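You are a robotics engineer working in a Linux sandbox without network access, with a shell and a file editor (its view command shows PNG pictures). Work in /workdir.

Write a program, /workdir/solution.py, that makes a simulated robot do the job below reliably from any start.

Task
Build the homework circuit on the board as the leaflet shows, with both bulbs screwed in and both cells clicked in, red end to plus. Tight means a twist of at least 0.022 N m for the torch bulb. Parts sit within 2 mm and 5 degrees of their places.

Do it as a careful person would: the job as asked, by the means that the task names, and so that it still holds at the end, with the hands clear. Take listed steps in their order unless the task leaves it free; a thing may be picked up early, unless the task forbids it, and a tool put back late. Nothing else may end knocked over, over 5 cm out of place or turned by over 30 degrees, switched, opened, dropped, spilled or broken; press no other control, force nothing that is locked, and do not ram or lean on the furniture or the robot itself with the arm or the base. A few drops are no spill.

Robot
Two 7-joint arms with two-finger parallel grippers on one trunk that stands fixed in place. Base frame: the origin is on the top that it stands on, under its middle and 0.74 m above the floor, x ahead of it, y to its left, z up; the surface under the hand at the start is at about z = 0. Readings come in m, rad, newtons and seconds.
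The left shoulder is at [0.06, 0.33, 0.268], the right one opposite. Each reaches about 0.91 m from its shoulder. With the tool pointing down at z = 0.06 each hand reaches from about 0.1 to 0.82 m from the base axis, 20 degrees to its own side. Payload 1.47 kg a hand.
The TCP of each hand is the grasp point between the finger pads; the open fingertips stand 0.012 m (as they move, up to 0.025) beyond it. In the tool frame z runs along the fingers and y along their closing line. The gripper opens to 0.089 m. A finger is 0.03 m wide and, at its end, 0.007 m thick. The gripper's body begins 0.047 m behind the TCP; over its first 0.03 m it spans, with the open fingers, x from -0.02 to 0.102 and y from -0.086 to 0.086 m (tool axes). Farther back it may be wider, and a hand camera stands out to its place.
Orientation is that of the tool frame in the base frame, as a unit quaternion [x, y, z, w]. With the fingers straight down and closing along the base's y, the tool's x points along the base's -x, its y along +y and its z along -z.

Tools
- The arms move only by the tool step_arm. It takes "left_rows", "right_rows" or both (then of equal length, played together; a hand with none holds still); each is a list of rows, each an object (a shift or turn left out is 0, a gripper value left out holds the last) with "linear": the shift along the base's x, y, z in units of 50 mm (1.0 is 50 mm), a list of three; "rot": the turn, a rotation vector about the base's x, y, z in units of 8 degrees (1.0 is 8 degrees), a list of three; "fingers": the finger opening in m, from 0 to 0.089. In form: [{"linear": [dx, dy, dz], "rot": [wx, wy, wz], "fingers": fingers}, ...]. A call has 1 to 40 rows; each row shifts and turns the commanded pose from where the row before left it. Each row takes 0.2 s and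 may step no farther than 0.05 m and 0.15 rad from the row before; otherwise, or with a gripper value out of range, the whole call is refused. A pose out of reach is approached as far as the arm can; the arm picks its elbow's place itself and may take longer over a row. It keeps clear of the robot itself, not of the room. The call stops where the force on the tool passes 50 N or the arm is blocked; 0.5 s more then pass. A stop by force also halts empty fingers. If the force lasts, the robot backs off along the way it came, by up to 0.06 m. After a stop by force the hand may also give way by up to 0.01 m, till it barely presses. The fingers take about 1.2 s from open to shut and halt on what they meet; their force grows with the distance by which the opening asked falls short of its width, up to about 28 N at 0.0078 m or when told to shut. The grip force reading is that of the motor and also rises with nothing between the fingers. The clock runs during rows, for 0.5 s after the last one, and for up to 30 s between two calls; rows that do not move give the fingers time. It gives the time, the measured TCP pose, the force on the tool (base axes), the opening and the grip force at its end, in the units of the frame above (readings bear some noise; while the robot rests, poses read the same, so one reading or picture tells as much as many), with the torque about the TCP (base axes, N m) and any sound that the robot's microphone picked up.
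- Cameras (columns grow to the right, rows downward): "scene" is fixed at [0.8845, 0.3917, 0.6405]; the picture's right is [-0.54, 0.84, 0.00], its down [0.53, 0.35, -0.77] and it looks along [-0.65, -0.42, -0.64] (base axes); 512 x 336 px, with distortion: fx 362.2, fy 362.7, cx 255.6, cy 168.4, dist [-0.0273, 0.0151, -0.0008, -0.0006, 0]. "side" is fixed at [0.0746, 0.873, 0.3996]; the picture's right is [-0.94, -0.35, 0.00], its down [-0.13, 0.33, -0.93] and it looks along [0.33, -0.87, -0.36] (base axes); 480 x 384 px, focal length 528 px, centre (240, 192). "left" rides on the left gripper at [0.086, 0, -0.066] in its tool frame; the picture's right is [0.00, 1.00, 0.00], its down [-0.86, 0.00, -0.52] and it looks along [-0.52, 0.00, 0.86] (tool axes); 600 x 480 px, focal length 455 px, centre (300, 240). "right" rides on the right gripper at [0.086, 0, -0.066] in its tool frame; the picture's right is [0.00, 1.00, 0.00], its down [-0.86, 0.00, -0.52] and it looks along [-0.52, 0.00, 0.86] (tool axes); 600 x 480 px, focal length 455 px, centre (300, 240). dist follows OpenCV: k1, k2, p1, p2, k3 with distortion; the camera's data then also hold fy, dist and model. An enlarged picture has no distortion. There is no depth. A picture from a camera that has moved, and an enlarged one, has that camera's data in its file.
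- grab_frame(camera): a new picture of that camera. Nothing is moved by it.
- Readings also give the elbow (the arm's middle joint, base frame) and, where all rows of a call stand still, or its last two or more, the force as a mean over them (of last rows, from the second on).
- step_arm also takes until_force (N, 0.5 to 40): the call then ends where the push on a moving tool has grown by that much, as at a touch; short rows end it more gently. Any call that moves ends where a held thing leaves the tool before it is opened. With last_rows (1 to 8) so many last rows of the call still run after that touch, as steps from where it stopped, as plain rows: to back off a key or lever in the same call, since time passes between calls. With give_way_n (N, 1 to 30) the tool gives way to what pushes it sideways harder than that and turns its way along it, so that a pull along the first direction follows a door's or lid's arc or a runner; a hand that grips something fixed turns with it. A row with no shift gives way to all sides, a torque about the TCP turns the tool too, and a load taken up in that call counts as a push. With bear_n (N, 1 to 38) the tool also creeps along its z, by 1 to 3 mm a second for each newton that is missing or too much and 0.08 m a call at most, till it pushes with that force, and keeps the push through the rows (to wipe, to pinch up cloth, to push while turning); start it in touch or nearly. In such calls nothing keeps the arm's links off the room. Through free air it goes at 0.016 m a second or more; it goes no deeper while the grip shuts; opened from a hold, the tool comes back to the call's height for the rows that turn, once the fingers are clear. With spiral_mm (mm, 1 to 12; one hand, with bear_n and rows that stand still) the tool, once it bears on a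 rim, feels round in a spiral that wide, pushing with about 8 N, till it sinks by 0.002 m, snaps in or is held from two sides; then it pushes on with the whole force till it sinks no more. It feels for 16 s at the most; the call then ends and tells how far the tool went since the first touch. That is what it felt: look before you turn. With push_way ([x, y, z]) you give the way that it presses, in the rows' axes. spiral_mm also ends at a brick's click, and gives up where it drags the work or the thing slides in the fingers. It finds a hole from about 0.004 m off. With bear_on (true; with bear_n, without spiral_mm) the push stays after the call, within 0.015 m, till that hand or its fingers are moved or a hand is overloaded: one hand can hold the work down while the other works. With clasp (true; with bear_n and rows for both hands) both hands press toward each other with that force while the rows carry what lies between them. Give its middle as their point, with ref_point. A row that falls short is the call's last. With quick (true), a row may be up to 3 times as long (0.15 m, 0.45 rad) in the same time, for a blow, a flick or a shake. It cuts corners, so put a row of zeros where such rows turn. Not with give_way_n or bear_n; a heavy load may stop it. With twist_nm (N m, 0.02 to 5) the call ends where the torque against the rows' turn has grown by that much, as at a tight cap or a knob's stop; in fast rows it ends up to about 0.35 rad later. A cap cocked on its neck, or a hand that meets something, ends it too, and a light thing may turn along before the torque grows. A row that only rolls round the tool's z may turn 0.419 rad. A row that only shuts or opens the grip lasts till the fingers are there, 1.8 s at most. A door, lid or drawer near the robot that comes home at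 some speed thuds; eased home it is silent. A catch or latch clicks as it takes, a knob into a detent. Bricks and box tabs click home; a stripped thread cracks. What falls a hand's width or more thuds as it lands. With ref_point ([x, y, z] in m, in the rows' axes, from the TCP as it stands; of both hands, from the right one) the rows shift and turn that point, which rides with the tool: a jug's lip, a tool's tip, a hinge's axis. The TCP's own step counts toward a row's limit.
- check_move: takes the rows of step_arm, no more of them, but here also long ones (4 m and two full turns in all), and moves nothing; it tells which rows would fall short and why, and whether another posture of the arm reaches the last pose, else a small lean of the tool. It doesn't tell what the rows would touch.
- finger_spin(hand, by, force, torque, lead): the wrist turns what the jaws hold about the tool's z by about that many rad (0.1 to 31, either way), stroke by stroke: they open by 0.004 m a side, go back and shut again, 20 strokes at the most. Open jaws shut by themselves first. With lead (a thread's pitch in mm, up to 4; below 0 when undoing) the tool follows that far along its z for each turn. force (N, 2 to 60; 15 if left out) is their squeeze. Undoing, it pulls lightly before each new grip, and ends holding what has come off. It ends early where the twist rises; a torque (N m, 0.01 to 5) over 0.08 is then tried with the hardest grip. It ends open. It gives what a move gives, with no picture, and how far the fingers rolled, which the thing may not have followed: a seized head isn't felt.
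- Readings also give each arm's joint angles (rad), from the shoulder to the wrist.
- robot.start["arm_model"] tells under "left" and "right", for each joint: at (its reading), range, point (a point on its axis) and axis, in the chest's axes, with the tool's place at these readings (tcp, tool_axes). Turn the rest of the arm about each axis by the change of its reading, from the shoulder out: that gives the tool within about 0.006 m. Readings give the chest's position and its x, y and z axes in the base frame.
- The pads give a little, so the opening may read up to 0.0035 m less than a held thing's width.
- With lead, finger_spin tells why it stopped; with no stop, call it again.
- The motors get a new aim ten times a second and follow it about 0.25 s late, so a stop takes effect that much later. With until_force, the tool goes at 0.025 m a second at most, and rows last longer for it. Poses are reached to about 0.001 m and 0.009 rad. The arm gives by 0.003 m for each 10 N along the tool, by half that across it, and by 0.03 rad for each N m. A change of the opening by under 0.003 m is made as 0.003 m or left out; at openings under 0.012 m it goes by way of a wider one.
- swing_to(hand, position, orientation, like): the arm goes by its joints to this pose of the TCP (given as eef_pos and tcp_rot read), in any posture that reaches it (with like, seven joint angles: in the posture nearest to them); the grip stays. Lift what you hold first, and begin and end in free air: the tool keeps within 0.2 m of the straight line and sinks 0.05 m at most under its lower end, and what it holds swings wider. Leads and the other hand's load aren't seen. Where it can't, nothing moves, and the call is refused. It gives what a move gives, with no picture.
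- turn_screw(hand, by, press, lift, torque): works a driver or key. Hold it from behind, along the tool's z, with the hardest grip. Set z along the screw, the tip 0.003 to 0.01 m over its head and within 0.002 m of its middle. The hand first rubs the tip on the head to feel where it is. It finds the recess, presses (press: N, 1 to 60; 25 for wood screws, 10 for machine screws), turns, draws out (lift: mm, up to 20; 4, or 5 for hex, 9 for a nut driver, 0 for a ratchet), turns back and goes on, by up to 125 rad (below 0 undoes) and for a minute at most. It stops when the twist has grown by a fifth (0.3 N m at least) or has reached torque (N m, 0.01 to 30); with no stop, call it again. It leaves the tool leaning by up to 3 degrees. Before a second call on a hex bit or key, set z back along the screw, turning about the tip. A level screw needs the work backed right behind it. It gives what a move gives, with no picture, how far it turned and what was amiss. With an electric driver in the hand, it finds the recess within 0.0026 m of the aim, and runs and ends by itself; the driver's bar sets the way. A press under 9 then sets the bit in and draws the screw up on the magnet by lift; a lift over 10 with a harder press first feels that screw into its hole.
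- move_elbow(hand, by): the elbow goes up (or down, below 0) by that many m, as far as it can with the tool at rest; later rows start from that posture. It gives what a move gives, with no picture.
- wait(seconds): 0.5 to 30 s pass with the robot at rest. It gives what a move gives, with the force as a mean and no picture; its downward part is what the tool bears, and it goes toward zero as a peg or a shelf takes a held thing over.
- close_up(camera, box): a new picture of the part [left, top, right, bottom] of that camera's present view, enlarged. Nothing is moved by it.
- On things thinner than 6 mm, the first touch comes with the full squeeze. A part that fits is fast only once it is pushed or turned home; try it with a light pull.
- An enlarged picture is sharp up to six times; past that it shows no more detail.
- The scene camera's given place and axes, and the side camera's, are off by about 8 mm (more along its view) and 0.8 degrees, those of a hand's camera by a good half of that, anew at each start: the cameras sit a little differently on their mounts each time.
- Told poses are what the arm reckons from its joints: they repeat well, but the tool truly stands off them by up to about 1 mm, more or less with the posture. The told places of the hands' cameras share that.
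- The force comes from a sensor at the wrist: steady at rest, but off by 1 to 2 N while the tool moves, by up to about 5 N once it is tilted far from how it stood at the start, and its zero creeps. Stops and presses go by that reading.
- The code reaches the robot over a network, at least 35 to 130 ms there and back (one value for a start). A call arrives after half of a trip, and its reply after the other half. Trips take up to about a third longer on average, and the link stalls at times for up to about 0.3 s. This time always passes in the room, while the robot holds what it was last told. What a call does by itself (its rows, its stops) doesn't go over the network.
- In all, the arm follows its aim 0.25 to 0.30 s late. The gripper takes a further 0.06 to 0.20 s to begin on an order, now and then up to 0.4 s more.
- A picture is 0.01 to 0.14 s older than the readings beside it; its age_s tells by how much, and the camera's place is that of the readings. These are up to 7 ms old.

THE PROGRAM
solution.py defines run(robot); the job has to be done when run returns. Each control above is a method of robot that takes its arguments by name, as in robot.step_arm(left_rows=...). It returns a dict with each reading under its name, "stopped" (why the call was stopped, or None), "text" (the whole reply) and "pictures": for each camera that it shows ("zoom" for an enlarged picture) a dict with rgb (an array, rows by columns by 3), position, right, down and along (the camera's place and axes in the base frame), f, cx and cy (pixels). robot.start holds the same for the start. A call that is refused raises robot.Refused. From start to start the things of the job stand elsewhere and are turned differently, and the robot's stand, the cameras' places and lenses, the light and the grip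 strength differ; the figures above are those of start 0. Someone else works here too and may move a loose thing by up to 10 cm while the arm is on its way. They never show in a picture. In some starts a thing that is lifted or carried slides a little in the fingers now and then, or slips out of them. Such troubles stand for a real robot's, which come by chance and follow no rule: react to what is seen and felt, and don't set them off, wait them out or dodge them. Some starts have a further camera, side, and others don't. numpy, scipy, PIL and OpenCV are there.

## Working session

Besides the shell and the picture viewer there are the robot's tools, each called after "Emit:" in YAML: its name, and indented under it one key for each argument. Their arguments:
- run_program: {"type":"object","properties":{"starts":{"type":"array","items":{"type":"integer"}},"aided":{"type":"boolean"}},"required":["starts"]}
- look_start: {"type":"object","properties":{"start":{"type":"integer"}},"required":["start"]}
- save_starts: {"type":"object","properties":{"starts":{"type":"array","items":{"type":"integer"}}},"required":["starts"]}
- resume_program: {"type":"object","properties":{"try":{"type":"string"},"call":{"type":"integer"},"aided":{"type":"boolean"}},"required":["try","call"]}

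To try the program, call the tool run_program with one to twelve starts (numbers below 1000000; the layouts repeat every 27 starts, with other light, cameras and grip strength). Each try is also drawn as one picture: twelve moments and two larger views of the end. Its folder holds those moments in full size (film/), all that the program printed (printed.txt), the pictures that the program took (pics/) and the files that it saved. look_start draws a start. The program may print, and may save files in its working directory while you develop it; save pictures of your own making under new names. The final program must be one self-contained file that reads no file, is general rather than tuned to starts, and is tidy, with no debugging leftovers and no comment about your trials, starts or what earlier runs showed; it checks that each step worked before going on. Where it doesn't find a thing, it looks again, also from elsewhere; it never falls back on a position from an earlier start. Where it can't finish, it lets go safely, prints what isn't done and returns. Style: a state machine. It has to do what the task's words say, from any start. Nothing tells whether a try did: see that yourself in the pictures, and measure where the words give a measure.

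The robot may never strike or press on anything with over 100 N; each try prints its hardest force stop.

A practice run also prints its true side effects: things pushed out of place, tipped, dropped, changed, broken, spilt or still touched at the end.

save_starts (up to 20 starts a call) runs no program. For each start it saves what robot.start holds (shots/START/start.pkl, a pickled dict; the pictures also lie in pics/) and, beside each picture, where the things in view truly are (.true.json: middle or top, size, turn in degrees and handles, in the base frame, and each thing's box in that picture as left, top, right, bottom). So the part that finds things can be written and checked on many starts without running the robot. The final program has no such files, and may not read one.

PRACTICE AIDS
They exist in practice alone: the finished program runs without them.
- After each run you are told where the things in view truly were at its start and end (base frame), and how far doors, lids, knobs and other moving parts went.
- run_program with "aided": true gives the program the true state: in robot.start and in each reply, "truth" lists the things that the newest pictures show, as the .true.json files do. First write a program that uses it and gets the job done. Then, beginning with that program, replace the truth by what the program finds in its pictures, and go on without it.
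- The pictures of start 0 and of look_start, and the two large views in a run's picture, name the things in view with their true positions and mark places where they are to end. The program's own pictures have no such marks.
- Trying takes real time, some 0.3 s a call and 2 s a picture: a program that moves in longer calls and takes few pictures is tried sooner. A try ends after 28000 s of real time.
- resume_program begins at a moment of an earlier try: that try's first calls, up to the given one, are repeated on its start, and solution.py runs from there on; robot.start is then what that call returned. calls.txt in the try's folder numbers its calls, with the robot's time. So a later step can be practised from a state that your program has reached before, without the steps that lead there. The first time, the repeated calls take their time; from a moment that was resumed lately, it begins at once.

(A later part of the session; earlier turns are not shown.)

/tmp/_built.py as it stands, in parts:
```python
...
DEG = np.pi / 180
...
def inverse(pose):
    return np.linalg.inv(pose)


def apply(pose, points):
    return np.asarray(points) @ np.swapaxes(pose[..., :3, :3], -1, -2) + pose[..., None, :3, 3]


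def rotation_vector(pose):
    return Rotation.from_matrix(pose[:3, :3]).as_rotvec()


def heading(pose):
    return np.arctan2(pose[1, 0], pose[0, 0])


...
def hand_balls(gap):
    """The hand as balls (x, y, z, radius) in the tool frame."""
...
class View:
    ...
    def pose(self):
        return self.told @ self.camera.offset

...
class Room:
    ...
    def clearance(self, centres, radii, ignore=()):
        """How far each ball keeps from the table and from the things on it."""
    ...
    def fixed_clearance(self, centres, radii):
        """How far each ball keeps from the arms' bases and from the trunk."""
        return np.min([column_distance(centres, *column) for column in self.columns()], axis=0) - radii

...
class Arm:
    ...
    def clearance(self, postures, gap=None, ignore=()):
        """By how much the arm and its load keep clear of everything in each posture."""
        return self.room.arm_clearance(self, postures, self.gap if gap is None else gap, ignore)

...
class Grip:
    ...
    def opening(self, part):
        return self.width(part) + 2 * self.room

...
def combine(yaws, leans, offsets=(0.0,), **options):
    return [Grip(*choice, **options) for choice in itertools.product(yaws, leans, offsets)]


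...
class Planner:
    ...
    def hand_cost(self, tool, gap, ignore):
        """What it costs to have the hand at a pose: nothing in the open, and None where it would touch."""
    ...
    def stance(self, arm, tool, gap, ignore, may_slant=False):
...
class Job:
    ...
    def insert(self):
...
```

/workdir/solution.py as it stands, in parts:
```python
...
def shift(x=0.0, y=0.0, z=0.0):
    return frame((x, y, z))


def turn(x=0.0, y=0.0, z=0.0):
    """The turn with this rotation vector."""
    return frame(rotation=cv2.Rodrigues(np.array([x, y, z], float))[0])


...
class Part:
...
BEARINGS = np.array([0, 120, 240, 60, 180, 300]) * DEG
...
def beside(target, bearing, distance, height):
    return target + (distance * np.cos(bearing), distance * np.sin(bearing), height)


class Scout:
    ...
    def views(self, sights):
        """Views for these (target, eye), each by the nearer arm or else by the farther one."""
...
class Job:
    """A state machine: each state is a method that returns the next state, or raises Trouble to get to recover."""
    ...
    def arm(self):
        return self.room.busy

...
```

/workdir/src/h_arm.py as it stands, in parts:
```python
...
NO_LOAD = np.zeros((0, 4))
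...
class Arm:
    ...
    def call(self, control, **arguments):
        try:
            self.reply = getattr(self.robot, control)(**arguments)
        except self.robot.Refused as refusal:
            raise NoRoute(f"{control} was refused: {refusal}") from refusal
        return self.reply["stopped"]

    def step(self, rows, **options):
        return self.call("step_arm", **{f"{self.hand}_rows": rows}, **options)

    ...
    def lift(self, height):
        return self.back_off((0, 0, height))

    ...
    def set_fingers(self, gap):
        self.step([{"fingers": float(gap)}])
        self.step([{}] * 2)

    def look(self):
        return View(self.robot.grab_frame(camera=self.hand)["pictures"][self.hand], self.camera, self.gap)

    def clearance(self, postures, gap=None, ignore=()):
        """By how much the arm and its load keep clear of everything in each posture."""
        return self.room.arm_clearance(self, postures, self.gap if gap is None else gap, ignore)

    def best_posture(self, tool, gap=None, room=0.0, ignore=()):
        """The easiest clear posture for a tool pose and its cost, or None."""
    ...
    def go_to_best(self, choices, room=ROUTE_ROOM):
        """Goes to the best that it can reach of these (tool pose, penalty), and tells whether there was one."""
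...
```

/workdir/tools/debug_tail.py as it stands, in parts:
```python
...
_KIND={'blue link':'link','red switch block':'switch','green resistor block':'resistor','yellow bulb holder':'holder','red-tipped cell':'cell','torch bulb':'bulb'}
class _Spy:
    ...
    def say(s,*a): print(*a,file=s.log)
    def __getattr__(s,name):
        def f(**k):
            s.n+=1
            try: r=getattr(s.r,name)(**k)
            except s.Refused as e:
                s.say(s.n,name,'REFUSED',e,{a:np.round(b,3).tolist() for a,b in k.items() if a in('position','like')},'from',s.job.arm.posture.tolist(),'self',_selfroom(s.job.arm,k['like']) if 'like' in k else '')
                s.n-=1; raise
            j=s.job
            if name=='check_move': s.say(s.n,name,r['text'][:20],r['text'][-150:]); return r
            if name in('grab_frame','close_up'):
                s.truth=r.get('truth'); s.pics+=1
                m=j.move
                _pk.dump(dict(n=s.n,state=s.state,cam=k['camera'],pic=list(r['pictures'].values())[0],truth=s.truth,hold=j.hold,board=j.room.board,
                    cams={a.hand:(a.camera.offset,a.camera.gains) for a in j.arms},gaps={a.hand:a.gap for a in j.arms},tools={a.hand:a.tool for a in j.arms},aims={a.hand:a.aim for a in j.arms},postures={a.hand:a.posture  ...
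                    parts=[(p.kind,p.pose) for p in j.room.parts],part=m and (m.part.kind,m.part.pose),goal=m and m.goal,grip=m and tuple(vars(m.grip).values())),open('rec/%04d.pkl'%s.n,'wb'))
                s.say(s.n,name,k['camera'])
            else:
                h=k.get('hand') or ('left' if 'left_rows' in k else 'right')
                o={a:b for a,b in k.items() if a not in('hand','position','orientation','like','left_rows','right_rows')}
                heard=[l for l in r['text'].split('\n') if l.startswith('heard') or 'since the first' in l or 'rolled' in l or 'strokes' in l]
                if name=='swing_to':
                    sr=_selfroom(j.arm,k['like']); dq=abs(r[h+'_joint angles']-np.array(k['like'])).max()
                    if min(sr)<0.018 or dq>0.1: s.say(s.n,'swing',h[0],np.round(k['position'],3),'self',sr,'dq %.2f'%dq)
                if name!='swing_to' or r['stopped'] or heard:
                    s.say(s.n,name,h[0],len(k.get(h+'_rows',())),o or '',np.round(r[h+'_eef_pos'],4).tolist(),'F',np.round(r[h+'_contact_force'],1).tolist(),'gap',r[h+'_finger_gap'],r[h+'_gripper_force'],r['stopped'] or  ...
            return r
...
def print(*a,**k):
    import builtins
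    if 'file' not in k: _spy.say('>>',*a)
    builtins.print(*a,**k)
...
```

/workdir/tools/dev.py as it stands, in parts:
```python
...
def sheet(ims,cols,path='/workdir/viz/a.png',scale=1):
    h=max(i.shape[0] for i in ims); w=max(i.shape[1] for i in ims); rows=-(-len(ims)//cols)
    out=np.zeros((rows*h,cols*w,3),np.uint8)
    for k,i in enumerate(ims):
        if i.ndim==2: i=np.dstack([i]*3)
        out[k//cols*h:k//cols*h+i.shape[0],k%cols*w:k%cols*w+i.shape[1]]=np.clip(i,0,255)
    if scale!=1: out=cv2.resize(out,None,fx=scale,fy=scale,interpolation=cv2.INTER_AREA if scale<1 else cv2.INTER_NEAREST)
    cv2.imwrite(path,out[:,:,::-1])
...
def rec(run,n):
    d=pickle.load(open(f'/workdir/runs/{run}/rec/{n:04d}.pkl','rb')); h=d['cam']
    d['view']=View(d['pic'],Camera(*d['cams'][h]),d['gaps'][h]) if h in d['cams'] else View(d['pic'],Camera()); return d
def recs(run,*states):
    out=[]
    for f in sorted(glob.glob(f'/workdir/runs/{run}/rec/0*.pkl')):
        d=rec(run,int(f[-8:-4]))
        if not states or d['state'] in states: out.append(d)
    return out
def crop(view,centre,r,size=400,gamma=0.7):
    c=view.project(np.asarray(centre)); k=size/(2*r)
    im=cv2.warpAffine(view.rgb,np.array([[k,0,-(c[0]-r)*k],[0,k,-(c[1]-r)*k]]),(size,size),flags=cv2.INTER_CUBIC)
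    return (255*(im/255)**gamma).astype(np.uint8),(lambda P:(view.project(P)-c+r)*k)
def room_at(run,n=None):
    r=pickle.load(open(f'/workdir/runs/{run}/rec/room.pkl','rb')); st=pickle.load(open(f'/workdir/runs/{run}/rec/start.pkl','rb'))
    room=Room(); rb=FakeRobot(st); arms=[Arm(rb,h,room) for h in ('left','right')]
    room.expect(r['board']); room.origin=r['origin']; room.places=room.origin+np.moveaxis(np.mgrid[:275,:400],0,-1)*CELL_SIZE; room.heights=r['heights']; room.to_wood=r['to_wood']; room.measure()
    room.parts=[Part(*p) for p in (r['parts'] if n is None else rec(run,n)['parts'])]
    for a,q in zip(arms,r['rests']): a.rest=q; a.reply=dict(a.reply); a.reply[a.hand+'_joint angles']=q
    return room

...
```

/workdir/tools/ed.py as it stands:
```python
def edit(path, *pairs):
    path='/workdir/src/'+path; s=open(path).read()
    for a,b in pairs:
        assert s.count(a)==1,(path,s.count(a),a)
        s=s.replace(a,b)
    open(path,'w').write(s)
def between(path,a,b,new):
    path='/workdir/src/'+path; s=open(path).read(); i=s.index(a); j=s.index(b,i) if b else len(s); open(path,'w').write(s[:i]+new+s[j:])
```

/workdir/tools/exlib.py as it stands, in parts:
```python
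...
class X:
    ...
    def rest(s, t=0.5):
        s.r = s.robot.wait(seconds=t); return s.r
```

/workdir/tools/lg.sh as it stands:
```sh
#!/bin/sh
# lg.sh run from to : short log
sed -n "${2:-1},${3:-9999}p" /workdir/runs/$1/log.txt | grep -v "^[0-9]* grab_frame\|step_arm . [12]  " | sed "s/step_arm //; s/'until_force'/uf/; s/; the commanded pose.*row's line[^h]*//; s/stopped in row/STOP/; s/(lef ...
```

```bash
cd /workdir && cat > /tmp/t.py <<'E'
import sys; sys.path.insert(0,'/workdir/tools')
from dev import *
for run,i,kind in (('025_start47',2,'resistor'),('025_start47',3,'resistor'),('025_start44',14,'link'),('025_start43',3,'switch')):
    r=recs(run,'approach')[i]; room=room_at(run,r['n']); P=Planner(room)
    part=[p for p in room.parts if p.kind==kind and abs(p.pose[2,2])<0.5][0]; print(run,part.pose[:3,3],heading(part.pose)/DEG)
    for g in combine((90,270),(45,-45)):
        tool=g.tool(part); b=hand_balls(g.opening(part)); c=apply(tool,b[:,:3]); cl=room.clearance(c,b[:,3],(part,)); k=cl.argmin()
        print('  ',g.yaw,g.lean,P.hand_cost(tool,g.opening(part),(part,)),'min %.4f'%cl[k],b[k],c[k],'fixed %.3f'%room.fixed_clearance(c,b[:,3]).min(),[bool(P.stance(a,tool,g.opening(part),(part,),True)) for a in room.arms])
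E
python /tmp/t.py; grep -n -B3 -A1 "moved \[-1.1  6.1" runs/025_start48/log.txt | cut -c1-200; sed -n 20,48p runs/025_start48/log.txt | grep -v grab | cut -c1-160
```

```text
025_start47 [0.45  0.22  0.009] -89.53025000657425
   90 45 None min -0.0430 [ 0.     0.    -0.185  0.043] [0.587 0.222 0.161] fixed 0.315 [False, False]
   90 -45 None min -0.0161 [ 0.095  0.    -0.079  0.022] [0.321 0.219 0.019] fixed 0.111 [False, False]
   270 45 0.17946646235771807 min 0.0053 [-0.013 -0.033  0.018  0.004] [0.447 0.253 0.009] fixed 0.111 [True, True]
   270 -45 None min -0.0430 [ 0.     0.    -0.185  0.043] [0.587 0.222 0.161] fixed 0.316 [False, False]
025_start47 [0.46  0.08  0.009] 180.0
   90 45 None min -0.0043 [-0.007  0.061 -0.058  0.012] [0.521 0.029 0.066] fixed 0.323 [False, False]
   90 -45 None min -0.0033 [ 0.095  0.    -0.079  0.022] [0.46  0.209 0.019] fixed 0.297 [False, False]
   270 45 None min -0.0033 [-0.007 -0.061 -0.058  0.012] [0.521 0.132 0.066] fixed 0.297 [False, False]
   270 -45 None min -0.0043 [ 0.007 -0.061 -0.058  0.012] [0.521 0.029 0.066] fixed 0.323 [False, False]
025_start44 [0.36  0.199 0.009] -30.00000000000003
   90 45 1.5108728229187764 min 0.0053 [-0.013 -0.033  0.018  0.004] [0.39  0.185 0.009] fixed 0.200 [True, False]
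   90 -45 None min -0.0153 [ 0.095  0.    -0.079  0.022] [0.296 0.088 0.019] fixed 0.182 [False, False]
   270 45 0.8619885442896779 min 0.0053 [-0.013 -0.033  0.018  0.004] [0.33  0.214 0.009] fixed 0.182 [True, True]
   270 -45 None min -0.0220 [ 0.095  0.    -0.079  0.022] [0.424 0.311 0.019] fixed 0.200 [False, False]
025_start43 [ 0.16  -0.06   0.009] 119.99999999999999
   90 45 1.7675811437570097 min 0.0053 [-0.013 -0.033  0.018  0.004] [ 0.141 -0.033  0.009] fixed 0.007 [True, False]
   90 -45 None min -0.0153 [ 0.095  0.    -0.079  0.022] [0.272 0.004 0.019] fixed 0.068 [False, False]
   270 45 0 min 0.0053 [-0.013 -0.033  0.018  0.004] [ 0.179 -0.088  0.009] fixed 0.068 [True, True]
   270 -45 None min -0.0033 [ 0.095  0.    -0.079  0.022] [ 0.048 -0.125  0.019] fixed 0.007 [False, False]
44-   board share 0.97 n 215 moved [-1.2  0.8 -0.1] [-0.18 -0.22 -0.07]
45-95 swing r [0.334 0.397 0.111] self [0.079, 0.324] dq 0.23
46-96 grab_frame right
47:   board share 0.89 n 208 moved [-1.1  6.1  6.9] [ 0.28 -0.07  0.54]
48-   calibrated [0.3137 0.4195 0.012 ] -0.47 [(array([ 2.7,  2.9, -8.2]), array([0.14, 0.09, 0.51])), (array([ 8.9, -7.3, -1.1]), array([ 0.12, -0.77,  1.09]))] [0.3 0.4 0.1 0.7 1.  0.8 0.3 0.2 0.2 0
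   calibrated [0.3138 0.4194 0.012 ] 0.47 [(array([ 4.5,  1.8, -8.3]), array([ 0.02, -0.11, -0.44])), (array([-3.6, -6.6, -6.4]), array([ 0.23,  0.58, -0.26]))]
   board share 0.94 n 195 moved [-0.  -0.9  0.4] [ 0.4   0.09 -0.12]
   board share 0.96 n 218 moved [ 0.2  1.3 -0.3] [-0.28  0.26 -0.09]
   board share 0.97 n 215 moved [-1.2  0.8 -0.1] [-0.18 -0.22 -0.07]
95 swing r [0.334 0.397 0.111] self [0.079, 0.324] dq 0.23
   board share 0.89 n 208 moved [-1.1  6.1  6.9] [ 0.28 -0.07  0.54]
   calibrated [0.3137 0.4195 0.012 ] -0.47 [(array([ 2.7,  2.9, -8.2]), array([0.14, 0.09, 0.51])), (array([ 8.9, -7.3, -1.1]), array([ 0.12, -0.77,  1.09]))] [
```

```bash
cd /workdir && cat > /tmp/t.py <<'E'
import sys; sys.path.insert(0,'/workdir/tools')
from dev import *
r=rec('025_start48',96); v=r['view']; print({k:x for k,x in r['pic'].items() if k!='rgb'}); print(v.tool[:3,3],r['tools']['right'][:3,3],r['aims']['right'][:3,3],r['postures']['right'])
ims=[v.rgb]
E=[]
for run in sorted(glob.glob('runs/025_*')):
    for r in recs(run[5:]):
        if r['cam'] in('left','right'):
            d=inverse(r['aims'][r['cam']])@r['view'].tool; E.append((np.linalg.norm(d[:3,3])*1000,np.linalg.norm(rotation_vector(d))/DEG,run[9:],r['n'],r['state']))
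print(len(E),np.percentile([e[0] for e in E],[50,90,99]),np.percentile([e[1] for e in E],[50,90,99]))
for e in sorted(E,reverse=True)[:8]: print(e)
R=recs('025_start46','search')[:3]
for r in R:
    t=[x for x in r['truth'] if 'resistor' in x['name']]; print(r['n'],t)
R=[r for r in recs('025_start46','search') if any('resistor' in x['name'] for x in r['truth'])][:5]
ims+=[crop(r['view'],(0.403,0.137,0.025),90,480)[0] for r in R]
sheet(ims,3)
E
python /tmp/t.py
```

```text
{'position': array([0.414, 0.42 , 0.187]), 'right': array([ 0.481, -0.828, -0.289]), 'down': array([-0.716, -0.561,  0.416]), 'along': array([-0.506,  0.007, -0.862]), 'f': 454.6, 'cx': 300.0, 'cy': 240.0, 'age_s': 0.12}
[0.334 0.398 0.116] [0.335 0.397 0.109] [0.334 0.397 0.111] [ 1.326  1.271 -0.632  0.536  0.827  1.223  0.457]
1408 [0.889 1.436 2.064] [0.202 0.325 0.435]
(np.float64(4.867395403957955), np.float64(0.5219184854213386), 'start48', 96, 'survey')
(np.float64(3.3011699896803828), np.float64(0.14628588760742028), 'start46', 529, 'check')
(np.float64(3.2402104533879177), np.float64(0.11756435424730202), 'start44', 270, 'check')
(np.float64(2.6214562679256868), np.float64(0.13470939810504998), 'start49', 80, 'survey')
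(np.float64(2.5322562146730894), np.float64(0.22934917284205625), 'start43', 160, 'approach')
(np.float64(2.5282381971673447), np.float64(0.04241005007044819), 'start48', 402, 'approach')
(np.float64(2.421176685895509), np.float64(0.2906532888205465), 'start48', 427, 'approach')
(np.float64(2.402279944278536), np.float64(0.4400506788432043), 'start46', 305, 'search')
162 [{'name': 'green resistor block', 'centre': [0.403, 0.137, 0.025], 'size': [0.05, 0.018, 0.023], 'yaw': 108.0, 'tilt': 90, 'foot_top_z': [0.0, 0.05]}]
164 [{'name': 'green resistor block', 'centre': [0.403, 0.137, 0.025], 'size': [0.05, 0.018, 0.023], 'yaw': 108.0, 'tilt': 90, 'foot_top_z': [0.0, 0.05]}]
167 [{'name': 'green resistor block', 'centre': [0.403, 0.137, 0.025], 'size': [0.05, 0.018, 0.023], 'yaw': 108.0, 'tilt': 90, 'foot_top_z': [0.0, 0.05]}]
```

View /workdir/viz/a.png

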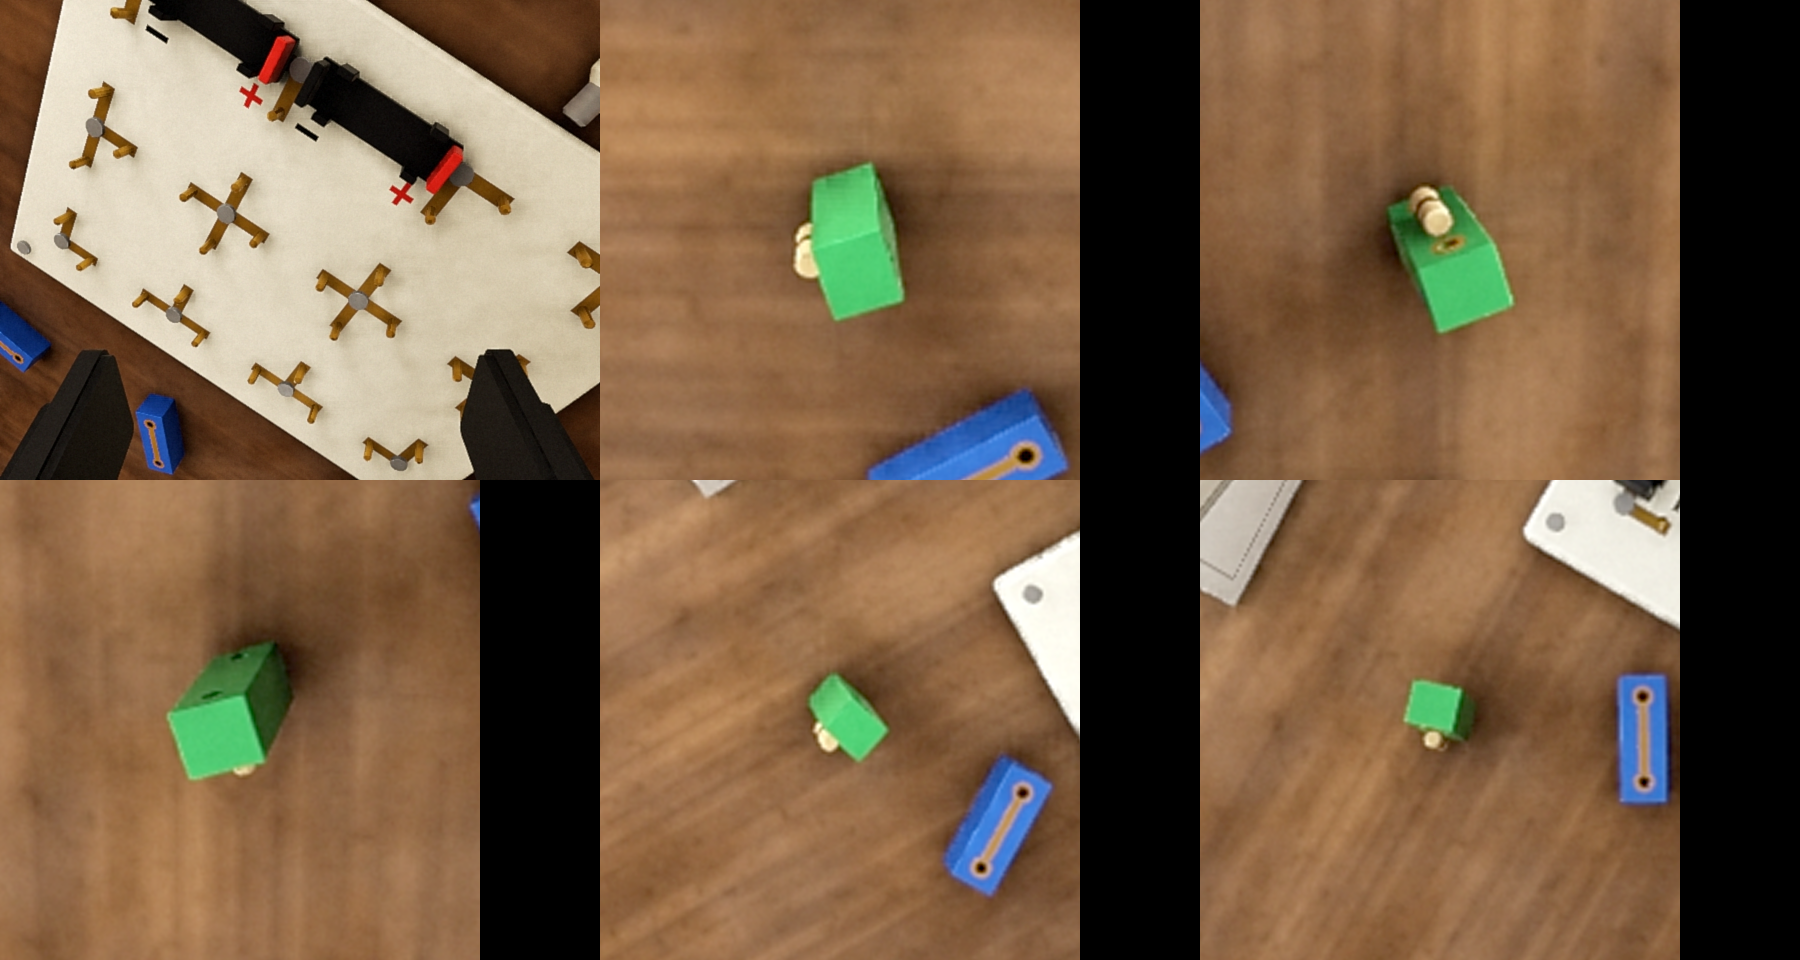

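```bash
cd /workdir
python - <<'E'
import sys; sys.path.insert(0,'tools')
from ed import *
edit('h_arm.py',('''    def look(self):
        return''','''    def look(self):
        """A view taken once the arm has come to rest."""
        for _ in range(6):
            before = self.posture
            self.call("wait", seconds=0.5)
            if abs(self.posture - before).max() < 0.01:
                break
        return'''))
E
sed -i "s/if name!='swing_to' or r\['stopped'\] or heard:/if name not in('swing_to','wait') or r['stopped'] or heard:/" tools/debug_tail.py
cat > build.sh <<'E'
#!/bin/sh
# build.sh [debug [RUN RECNUMBER CALL | - - -] [extra.py]]
cd /workdir; cat src/[a-y]_*.py > solution.py
if [ "$1" = debug ]; then cat tools/debug_tail.py >> solution.py
 if [ -n "$2" ] && [ "$2" != - ]; then echo "_RESUME=('$2',$3,$4)" >> solution.py; else echo "_RESUME=None" >> solution.py; fi
 [ -n "$5" ] && cat $5 >> solution.py
fi
python -c "import ast;ast.parse(open('solution.py').read())"; wc -l solution.py
E
cat > tools/x_drop.py <<'E'
# data collection: let parts fall and photograph them
_rng=None; _falls=[]
def _align(self,_old=Job.align):
    global _rng
    _rng=_rng or np.random.default_rng(int(self.room.board[0,3]*1e7)%100000)
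    kind=self.move.part.kind; arm=self.arm
    if _rng.random()<{'holder':0.3,'link':0.55,'cell':1,'bulb':1}.get(kind,0.7):
        for _ in range(8):
            off=_rng.normal(size=3)*(0.04,0.06,0)+(0,0,0.02+0.1*_rng.random()); rot=_rng.normal(size=3)*(0.25,0.25,0.8)
            tool=shift(*off)@shift(*arm.aim[:3,3])@turn(*rot)@shift(*-arm.aim[:3,3])@arm.aim
            if arm.go_to_best([(tool,0)]): break
        pose=arm.tool@self.hold; arm.set_fingers(0.05); self.hold=None; arm.load=NO_LOAD; arm.step([{}]*5); arm.lift(0.03)
        known=[p.pose[:3,3] for p in self.room.parts if p.kind==kind]
        _spy.state='fall'; n0=_spy.n; place=pose[:3,3]*(1,1,0); seen=[]
        for b in BEARINGS[:3]:
            self.scout.views([(place,beside(place,b,0.1,0.3))]); seen+=[x for x in _spy.truth or [] if _KIND.get(x['name'])==kind and all(np.linalg.norm(np.array(x['centre'])-k)>0.012 for k in known)]
        n1=_spy.n; t=seen[-1] if seen else None
        if t:
            c=np.array(t['centre'],float)
            self.scout.views([(c,beside(c,b,0.13,0.2)) for b in BEARINGS[3:]])
            self.room.parts.append(Part(kind,shift(*c)@turn(z=t['yaw']*DEG))); self.slot.part=self.room.parts[-1]
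        _falls.append(dict(kind=kind,n=(n0,n1,_spy.n),truth=t,drop=pose)); _pk.dump(_falls,open('rec/falls.pkl','wb')); _spy.say('FALL',kind,np.round(pose[:3,3],3),t)
        self.slot.done=True; self.setbacks=0
        return self.choose
    return _old(self)
_align.__name__='align'; Job.align=_align
Job.inspect=lambda self: None
_rec=Job.recover
def _recover(self):
    if self.slot is not None and self.setbacks>2: self.slot.done=True; self.setbacks=0
    return _rec(self)
Job.recover=_recover
import builtins as _b
def print(*a,**k):
    if 'file' in k: _b.print(*a,**k)
    else: _spy.say('>>',*a)
E
./build.sh debug - - - tools/x_drop.py; W=170 tools/lg.sh 025_start43 88 135
```

```text
2166 solution.py
   board share 0.99 n 194 moved [0.2 0.1 0.5] [ 0.05 -0.03 -0.  ]
   height switch None
== choose t=289
== approach t=290 switch left G(90, 0, -0.007, shallow=T, room=0.0028) TABLE cost 1.4 [ 0.349 -0.039  0.02 ] -> [ 0.16  -0.06   0.009]
158 swing l [ 0.366 -0.097  0.258] self [0.168, 0.266] dq 0.28
   part switch hits 113/121 sure 0.93 moved [ 0.2 -0.5 -0.9] [ 0.   0.1 -1.6] err [-1.8  6.9  3.8] yaw 13.8/-166.0
== grasp t=314
162 l 15 {uf: 4.0} [0.3515, -0.0454, 0.0518] F [-0.8, 0.4, 0.6] gap 0.0557 0.2 STOP 15 forcehe tool got
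>> the fingers did not get hold of the switch
165 l 7  [0.3513, -0.0448, 0.1068] F [-0.4, 0.2, -0.4] gap 0.0557 0.0 
== search t=325
166 swing l [ 0.312 -0.034  0.157] self [0.148, 0.245] dq 0.16
   board share 1.00 n 230 moved [-0.5  0.8 -0.2] [-0.01  0.03  0.04]
   board share 0.98 n 215 moved [ 0.3 -0.   0.4] [-0.    0.01 -0.02]
   board share 0.99 n 237 moved [ 0.5 -0.1  0.3] [ 0.02 -0.03  0.03]
   height switch None
== choose t=353
== approach t=354 switch left G(90, 0, 0.0, room=0.0028) TABLE cost 1.0 [ 0.322 -0.054  0.019] -> [ 0.16  -0.06   0.009]
190 swing l [0.447 0.09  0.201] self [0.183, 0.258] dq 0.14
   part switch hits 116/121 sure 0.96 moved [ 0.2 -0.  -1.2] [ 0.   0.2 -2.1] err [-1.8  6.6  4. ] yaw 12.9/-167.0
== grasp t=376
194 l 15 {uf: 4.0} [0.3221, -0.0523, 0.0389] F [-0.3, -0.2, -0.4] gap 0.0557 0.1 
198 l 7  [0.3223, -0.0526, 0.0939] F [-0.5, 0.1, -0.6] gap 0.0499 27.8 
== carry t=388
== lay_down t=394
201 l 13 {uf: 4.0} [0.1598, -0.0604, 0.0387] F [-0.5, 0.0, -0.5] gap 0.0499 28.1 
202 l 16 {uf: 4.0} [0.1596, -0.0608, 0.0273] F [-0.6, 0.1, 0.1] gap 0.0499 27.9 STOP 16 forcehe tool got
205 l 7  [0.1592, -0.061, 0.0825] F [-0.3, -0.3, -0.4] gap 0.0559 0.1 
```

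Emit:
run_program:
  starts: [35,36,38,39,33,34,30,53]
  aided: true

```text
start 35: the program ran to its end; ended at 1174 s after 786 calls; force stops 0; side effects: none; picture: runs/026_start35/film.png
truly, at the start (base frame, m): blue link middle [0.163, 0.008, 0.008], turned 42.0 degrees; blue link middle [0.391, 0.273, 0.008], turned 28.0 degrees; blue link middle [0.197, 0.336, 0.008], turned -145.0 degrees; blue link middle [0.219, 0.275, 0.008], turned -179.0 degrees; blue link middle [0.141, 0.151, 0.008], turned 23.0 degrees; red switch block middle [0.116, 0.068, 0.014], turned 3.0 degrees; green resistor block middle [0.458, 0.292, 0.011], turned 60.0 degrees; yellow bulb holder middle [0.125, -0.133, 0.013], turned -99.0 degrees; yellow bulb holder middle [0.222, -0.269, 0.013], turned 141.0 degrees; torch bulb middle [0.228, -0.188, 0.007], turned 164.0 degrees; red-tipped cell middle [0.18, -0.077, 0.007], turned 147.0 degrees; torch bulb middle [0.486, -0.093, 0.007], turned -103.0 degrees; red-tipped cell middle [0.442, -0.033, 0.007], turned -117.0 degrees; circuit leaflet middle [0.616, 0.036, 0.133], turned -91.0 degrees; bulb and cell rack middle [0.395, -0.173, 0.007], turned -90.0 degrees; wooden push knob middle [0.365, 0.475, 0.017], turned -90.0 degrees
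truly, at the end (base frame, m): blue link middle [0.315, 0.14, 0.02], turned -91.0 degrees; blue link middle [0.443, 0.159, 0.008], turned 46.0 degrees; blue link middle [0.373, -0.146, 0.012], turned 7.0 degrees; blue link middle [0.334, 0.09, 0.028], turned 93.0 degrees; blue link middle [0.315, 0.0, 0.02], turned -90.0 degrees; red switch block middle [0.385, 0.0, 0.026], turned 90.0 degrees; green resistor block middle [0.355, 0.091, 0.021], turned -86.0 degrees; yellow bulb holder middle [0.315, 0.07, 0.025], turned -90.0 degrees; yellow bulb holder middle [0.245, 0.07, 0.025], turned -90.0 degrees; torch bulb middle [0.297, 0.091, 0.02], turned 126.0 degrees; red-tipped cell middle [0.499, 0.024, 0.007], turned -119.0 degrees; torch bulb middle [0.335, -0.009, 0.02], turned 170.0 degrees; red-tipped cell middle [0.447, -0.023, 0.007], turned 7.0 degrees; circuit leaflet middle [0.616, 0.036, 0.133], turned -91.0 degrees; bulb and cell rack middle [0.395, -0.173, 0.007], turned -90.0 degrees

start 36: the program ran to its end; ended at 1336 s after 675 calls; force stops 0; side effects: none; picture: runs/026_start36/film.png
truly, at the start (base frame, m): blue link middle [0.107, 0.063, 0.008], turned 44.0 degrees; blue link middle [0.369, 0.275, 0.008], turned -152.0 degrees; blue link middle [0.072, 0.178, 0.008], turned -127.0 degrees; blue link middle [0.381, 0.215, 0.008], turned 169.0 degrees; blue link middle [0.16, 0.238, 0.008], turned 66.0 degrees; red switch block middle [0.246, -0.14, 0.014], turned -65.0 degrees; green resistor block middle [0.296, 0.331, 0.011], turned 8.0 degrees; yellow bulb holder middle [0.106, -0.244, 0.013], turned -3.0 degrees; yellow bulb holder middle [0.082, -0.055, 0.013], turned -177.0 degrees; torch bulb middle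 [0.186, -0.126, 0.007], turned -87.0 degrees; red-tipped cell middle [0.064, -0.196, 0.007], turned -140.0 degrees; torch bulb middle [0.564, -0.19, 0.007], turned -79.0 degrees; red-tipped cell middle [0.361, -0.078, 0.007], turned 25.0 degrees; circuit leaflet middle [0.557, 0.115, 0.133], turned -87.0 degrees; bulb and cell rack middle [0.363, -0.189, 0.007], turned -99.0 degrees; wooden push knob middle [0.315, 0.475, 0.017], turned -90.0 degrees
truly, at the end (base frame, m): blue link middle [0.233, 0.131, 0.02], turned 158.0 degrees; blue link middle [0.315, 0.325, 0.008], turned 171.0 degrees; blue link middle [0.3, -0.035, 0.02], turned 0.0 degrees; blue link middle [0.187, -0.133, 0.008], turned 41.0 degrees; blue link middle [0.16, 0.238, 0.008], turned 66.0 degrees; red switch block middle [0.429, 0.085, 0.009], turned 120.0 degrees; green resistor block middle [0.258, 0.143, 0.023], turned -18.0 degrees; yellow bulb holder middle [0.195, 0.07, 0.025], turned -91.0 degrees; yellow bulb holder middle [0.265, 0.069, 0.025], turned 90.0 degrees; torch bulb middle [0.077, -0.212, 0.008], turned 39.0 degrees; red-tipped cell middle [0.062, -0.192, 0.007], turned -140.0 degrees; torch bulb middle [0.564, -0.19, 0.007], turned -79.0 degrees; red-tipped cell middle [0.361, -0.078, 0.007], turned 25.0 degrees; steel barrel middle [0.195, 0.565, 0.045], turned -90.0 degrees; white piston middle [0.29, 0.565, 0.066], turned -90.0 degrees

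start 38: the program ran to its end; ended at 1198 s after 620 calls; force stops 0; side effects: none; picture: runs/026_start38/film.png
truly, at the start (base frame, m): blue link middle [0.291, -0.264, 0.008], turned -56.0 degrees; blue link middle [0.427, 0.094, 0.008], turned -125.0 degrees; blue link middle [0.353, 0.097, 0.008], turned 90.0 degrees; blue link middle [0.276, 0.174, 0.008], turned 92.0 degrees; blue link middle [0.406, 0.239, 0.008], turned -127.0 degrees; red switch block middle [0.128, -0.06, 0.014], turned 171.0 degrees; green resistor block middle [0.131, 0.2, 0.011], turned -173.0 degrees; yellow bulb holder middle [0.161, -0.428, 0.013], turned 154.0 degrees; yellow bulb holder middle [0.258, -0.443, 0.013], turned -123.0 degrees; torch bulb middle [0.463, -0.138, 0.007], turned 82.0 degrees; red-tipped cell middle [0.111, -0.165, 0.007], turned -36.0 degrees; torch bulb middle [0.113, -0.233, 0.007], turned -97.0 degrees; red-tipped cell middle [0.46, -0.223, 0.007], turned -82.0 degrees; circuit leaflet middle [0.615, -0.08, 0.133], turned -93.0 degrees; bulb and cell rack middle [0.395, -0.323, 0.007], turned -90.0 degrees; wooden push knob middle [0.365, 0.325, 0.017], turned -90.0 degrees
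truly, at the end (base frame, m): blue link middle [0.299, -0.263, 0.008], turned -59.0 degrees; blue link middle [0.35, 0.025, 0.02], turned -180.0 degrees; blue link middle [0.228, -0.046, 0.02], turned 23.0 degrees; blue link middle [0.35, -0.185, 0.02], turned 0.0 degrees; blue link middle [0.187, -0.22, 0.008], turned -53.0 degrees; red switch block middle [0.385, -0.15, 0.026], turned 90.0 degrees; green resistor block middle [0.283, -0.045, 0.021], turned -71.0 degrees; yellow bulb holder middle [0.245, -0.08, 0.025], turned -89.0 degrees; yellow bulb holder middle [0.146, -0.296, 0.009], turned 115.0 degrees; torch bulb middle [0.463, -0.138, 0.007], turned 82.0 degrees; red-tipped cell middle [0.111, -0.165, 0.007], turned -36.0 degrees; torch bulb middle [0.113, -0.233, 0.007], turned -97.0 degrees; red-tipped cell middle [0.46, -0.223, 0.007], turned -82.0 degrees

start 39: the program ran to its end; ended at 1577 s after 1018 calls; force stops 0; side effects: none; picture: runs/026_start39/film.png
truly, at the start (base frame, m): blue link middle [0.077, -0.056, 0.008], turned -57.0 degrees; blue link middle [0.018, 0.191, 0.008], turned -2.0 degrees; blue link middle [0.296, 0.279, 0.008], turned 144.0 degrees; blue link middle [0.111, 0.18, 0.008], turned 109.0 degrees; blue link middle [0.417, 0.119, 0.008], turned -25.0 degrees; red switch block middle [0.494, -0.29, 0.014], turned -115.0 degrees; green resistor block middle [0.368, 0.331, 0.011], turned -177.0 degrees; yellow bulb holder middle [0.169, -0.37, 0.013], turned -168.0 degrees; yellow bulb holder middle [0.415, -0.112, 0.013], turned -17.0 degrees; torch bulb middle [0.433, -0.214, 0.007], turned -167.0 degrees; red-tipped cell middle [0.214, -0.266, 0.007], turned -152.0 degrees;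 torch bulb middle [0.099, -0.207, 0.007], turned -88.0 degrees; red-tipped cell middle [0.098, -0.117, 0.007], turned 33.0 degrees; circuit leaflet middle [0.566, -0.01, 0.133], turned -89.0 degrees; bulb and cell rack middle [0.345, -0.223, 0.007], turned -90.0 degrees; wooden push knob middle [0.315, 0.425, 0.017], turned -90.0 degrees
truly, at the end (base frame, m): blue link middle [0.276, -0.054, 0.02], turned -172.0 degrees; blue link middle [0.042, -0.165, 0.009], turned 82.0 degrees; blue link middle [0.3, 0.125, 0.02], turned 0.0 degrees; blue link middle [0.266, -0.09, 0.021], turned 132.0 degrees; blue link middle [0.302, 0.01, 0.021], turned -114.0 degrees; red switch block middle [0.335, -0.05, 0.026], turned 90.0 degrees; green resistor block middle [0.23, -0.015, 0.023], turned -180.0 degrees; yellow bulb holder middle [0.195, 0.02, 0.025], turned -90.0 degrees; yellow bulb holder middle [0.265, 0.02, 0.025], turned 90.0 degrees; torch bulb middle [0.235, 0.215, 0.008], turned 36.0 degrees; red-tipped cell middle [-0.014, 0.193, 0.007], turned 99.0 degrees; torch bulb middle [0.117, -0.004, 0.008], turned -83.0 degrees; red-tipped cell middle [0.061, -0.025, 0.007], turned 26.0 degrees; steel barrel middle [0.195, 0.515, 0.045], turned -90.0 degrees; red crossbar middle [0.162, 0.87, 0.007], turned -90.0 degrees; pillar block middle [0.275, 0.822, 0.013], turned 0.0 degrees

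start 33: the program ran to its end; ended at 1853 s after 948 calls; force stops 0; side effects: none; picture: runs/026_start33/film.png
truly, at the start (base frame, m): blue link middle [0.339, 0.318, 0.008], turned -167.0 degrees; blue link middle [0.551, 0.264, 0.008], turned 153.0 degrees; blue link middle [0.173, 0.258, 0.008], turned 80.0 degrees; blue link middle [0.444, 0.374, 0.008], turned 167.0 degrees; blue link middle [0.128, 0.142, 0.008], turned 134.0 degrees; red switch block middle [0.148, 0.053, 0.014], turned 162.0 degrees; green resistor block middle [0.416, 0.189, 0.011], turned 155.0 degrees; yellow bulb holder middle [0.254, -0.167, 0.013], turned -9.0 degrees; yellow bulb holder middle [0.08, -0.145, 0.013], turned 123.0 degrees; torch bulb middle [0.556, -0.303, 0.007], turned 88.0 degrees; red-tipped cell middle [0.171, -0.377, 0.007], turned 120.0 degrees; torch bulb middle [0.232, -0.25, 0.007], turned -110.0 degrees; red-tipped cell middle [0.159, -0.166, 0.007], turned 7.0 degrees; circuit leaflet middle [0.571, -0.035, 0.133], turned -91.0 degrees; bulb and cell rack middle [0.395, -0.223, 0.007], turned -90.0 degrees; wooden push knob middle [0.365, 0.425, 0.017], turned -90.0 degrees
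truly, at the end (base frame, m):

start 34: the program ran to its end; ended at 1140 s after 606 calls; force stops 0; side effects: none; picture: runs/026_start34/film.png
truly, at the start (base frame, m): blue link middle [0.352, 0.201, 0.008], turned 4.0 degrees; blue link middle [0.307, 0.301, 0.008], turned 142.0 degrees; blue link middle [0.118, 0.218, 0.008], turned -110.0 degrees; blue link middle [0.445, 0.346, 0.008], turned -95.0 degrees; blue link middle [0.169, 0.325, 0.008], turned -102.0 degrees; red switch block middle [0.156, 0.015, 0.014], turned -66.0 degrees; green resistor block middle [0.364, 0.272, 0.011], turned -87.0 degrees; yellow bulb holder middle [0.305, -0.303, 0.013], turned -91.0 degrees; yellow bulb holder middle [0.168, 0.111, 0.013], turned 123.0 degrees; torch bulb middle [0.576, -0.263, 0.007], turned 36.0 degrees; red-tipped cell middle [0.127, -0.189, 0.007], turned 81.0 degrees; torch bulb middle [0.492, -0.278, 0.007], turned -123.0 degrees; red-tipped cell middle [0.288, -0.202, 0.007], turned -122.0 degrees; circuit leaflet middle [0.588, 0.106, 0.133], turned -95.0 degrees; wooden push knob middle [0.365, 0.425, 0.017], turned -90.0 degrees; rubber buffer middle [0.3, 0.425, 0.007], turned -90.0 degrees
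truly, at the end (base frame, m): blue link middle [0.315, 0.089, 0.02], turned -90.0 degrees; blue link middle [0.35, 0.125, 0.02], turned 180.0 degrees; blue link middle [0.343, -0.061, 0.021], turned 25.0 degrees; blue link middle [0.28, 0.055, 0.02], turned 180.0 degrees; blue link middle [0.169, 0.325, 0.008], turned -102.0 degrees; red switch block middle [0.441, -0.071, 0.009], turned -136.0 degrees; green resistor block middle [0.161, 0.222, 0.009], turned -127.0 degrees; yellow bulb holder middle [0.315, 0.02, 0.025], turned -90.0 degrees; yellow bulb holder middle [0.245, 0.02, 0.025], turned 90.0 degrees; torch bulb middle [0.576, -0.263, 0.007], turned 36.0 degrees; red-tipped cell middle [0.127, -0.189, 0.007], turned 81.0 degrees; torch bulb middle [0.492, -0.278, 0.007], turned -123.0 degrees; red-tipped cell middle [0.288, -0.202, 0.007], turned -122.0 degrees; steel barrel middle [0.245, 0.515, 0.045], turned -90.0 degrees; red crossbar middle [0.212, 0.87, 0.007], turned -90.0 degrees

start 30: the program ran to its end; ended at 738 s after 324 calls; force stops 0; side effects: none; picture: runs/026_start30/film.png
truly, at the start (base frame, m): blue link middle [0.558, 0.244, 0.008], turned 107.0 degrees; blue link middle [0.403, 0.165, 0.008], turned 102.0 degrees; blue link middle [0.148, -0.04, 0.008], turned 106.0 degrees; blue link middle [0.21, 0.173, 0.008], turned 61.0 degrees; blue link middle [0.16, -0.12, 0.008], turned 179.0 degrees; red switch block middle [0.129, -0.188, 0.014], turned 71.0 degrees; green resistor block middle [0.204, 0.097, 0.011], turned 151.0 degrees; yellow bulb holder middle [0.51, -0.35, 0.013], turned 21.0 degrees; yellow bulb holder middle [0.289, -0.457, 0.013], turned -129.0 degrees; torch bulb middle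 [0.434, -0.216, 0.007], turned -164.0 degrees; red-tipped cell middle [0.221, -0.389, 0.007], turned 48.0 degrees; torch bulb middle [0.195, -0.215, 0.007], turned 110.0 degrees; red-tipped cell middle [0.335, -0.298, 0.009], turned 162.0 degrees; wooden push knob middle [0.365, 0.325, 0.017], turned -90.0 degrees; circuit leaflet middle [0.571, -0.057, 0.133], turned -91.0 degrees; rubber buffer middle [0.3, 0.325, 0.007], turned -90.0 degrees
truly, at the end (base frame, m): blue link middle [0.558, 0.244, 0.008], turned 107.0 degrees; blue link middle [0.403, 0.165, 0.008], turned 102.0 degrees; blue link middle [0.148, -0.04, 0.008], turned 106.0 degrees; blue link middle [0.21, 0.173, 0.008], turned 61.0 degrees; blue link middle [0.16, -0.12, 0.008], turned 179.0 degrees; red switch block middle [0.271, -0.079, 0.021], turned -77.0 degrees; green resistor block middle [0.204, 0.097, 0.011], turned 151.0 degrees; yellow bulb holder middle [0.315, -0.08, 0.025], turned -90.0 degrees; yellow bulb holder middle [0.289, -0.457, 0.013], turned -129.0 degrees; torch bulb middle [0.434, -0.216, 0.007], turned -164.0 degrees; red-tipped cell middle [0.221, -0.389, 0.007], turned 48.0 degrees; torch bulb middle [0.195, -0.215, 0.007], turned 110.0 degrees; red-tipped cell middle [0.335, -0.298, 0.009], turned 162.0 degrees; pillar block middle [0.325, 0.722, 0.013], turned 0.0 degrees

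start 53: the program ran to its end; ended at 1125 s after 574 calls; force stops 0; side effects: none; picture: runs/026_start53/film.png
truly, at the start (base frame, m): blue link middle [0.129, 0.13, 0.008], turned 22.0 degrees; blue link middle [0.419, 0.263, 0.008], turned -75.0 degrees; blue link middle [0.237, 0.295, 0.008], turned -14.0 degrees; blue link middle [0.293, 0.232, 0.008], turned -41.0 degrees; blue link middle [0.348, 0.239, 0.008], turned 75.0 degrees; red switch block middle [0.08, -0.197, 0.014], turned 90.0 degrees; green resistor block middle [0.397, 0.366, 0.011], turned 143.0 degrees; yellow bulb holder middle [0.286, -0.216, 0.013], turned -46.0 degrees; yellow bulb holder middle [0.308, -0.143, 0.013], turned -114.0 degrees; torch bulb middle [0.115, -0.051, 0.007], turned 142.0 degrees; red-tipped cell middle [0.122, -0.004, 0.007], turned -139.0 degrees; torch bulb middle [0.246, -0.158, 0.007], turned 50.0 degrees; red-tipped cell middle [0.523, -0.255, 0.007], turned -115.0 degrees; wooden push knob middle [0.365, 0.425, 0.017], turned -90.0 degrees; circuit leaflet middle [0.593, 0.052, 0.133], turned -99.0 degrees; rubber buffer middle [0.3, 0.425, 0.007], turned -90.0 degrees
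truly, at the end (base frame, m): blue link middle [0.35, -0.085, 0.02], turned 180.0 degrees; blue link middle [0.323, 0.2, 0.009], turned 168.0 degrees; blue link middle [0.237, 0.295, 0.008], turned -14.0 degrees; blue link middle [0.281, 0.253, 0.009], turned -99.0 degrees; blue link middle [0.28, 0.055, 0.02], turned -180.0 degrees; red switch block middle [0.385, -0.05, 0.026], turned -90.0 degrees; green resistor block middle [0.295, -0.039, 0.021], turned -53.0 degrees; yellow bulb holder middle [0.245, 0.02, 0.025], turned -90.0 degrees; yellow bulb holder middle [0.315, 0.02, 0.025], turned -90.0 degrees; torch bulb middle [0.115, -0.051, 0.007], turned 142.0 degrees; red-tipped cell middle [0.122, -0.004, 0.007], turned -139.0 degrees; torch bulb middle [0.246, -0.158, 0.007], turned 50.0 degrees; red-tipped cell middle [0.523, -0.255, 0.007], turned -115.0 degrees; steel barrel middle [0.245, 0.515, 0.045], turned -90.0 degrees; red crossbar middle [0.212, 0.87, 0.007], turned -90.0 degrees
```

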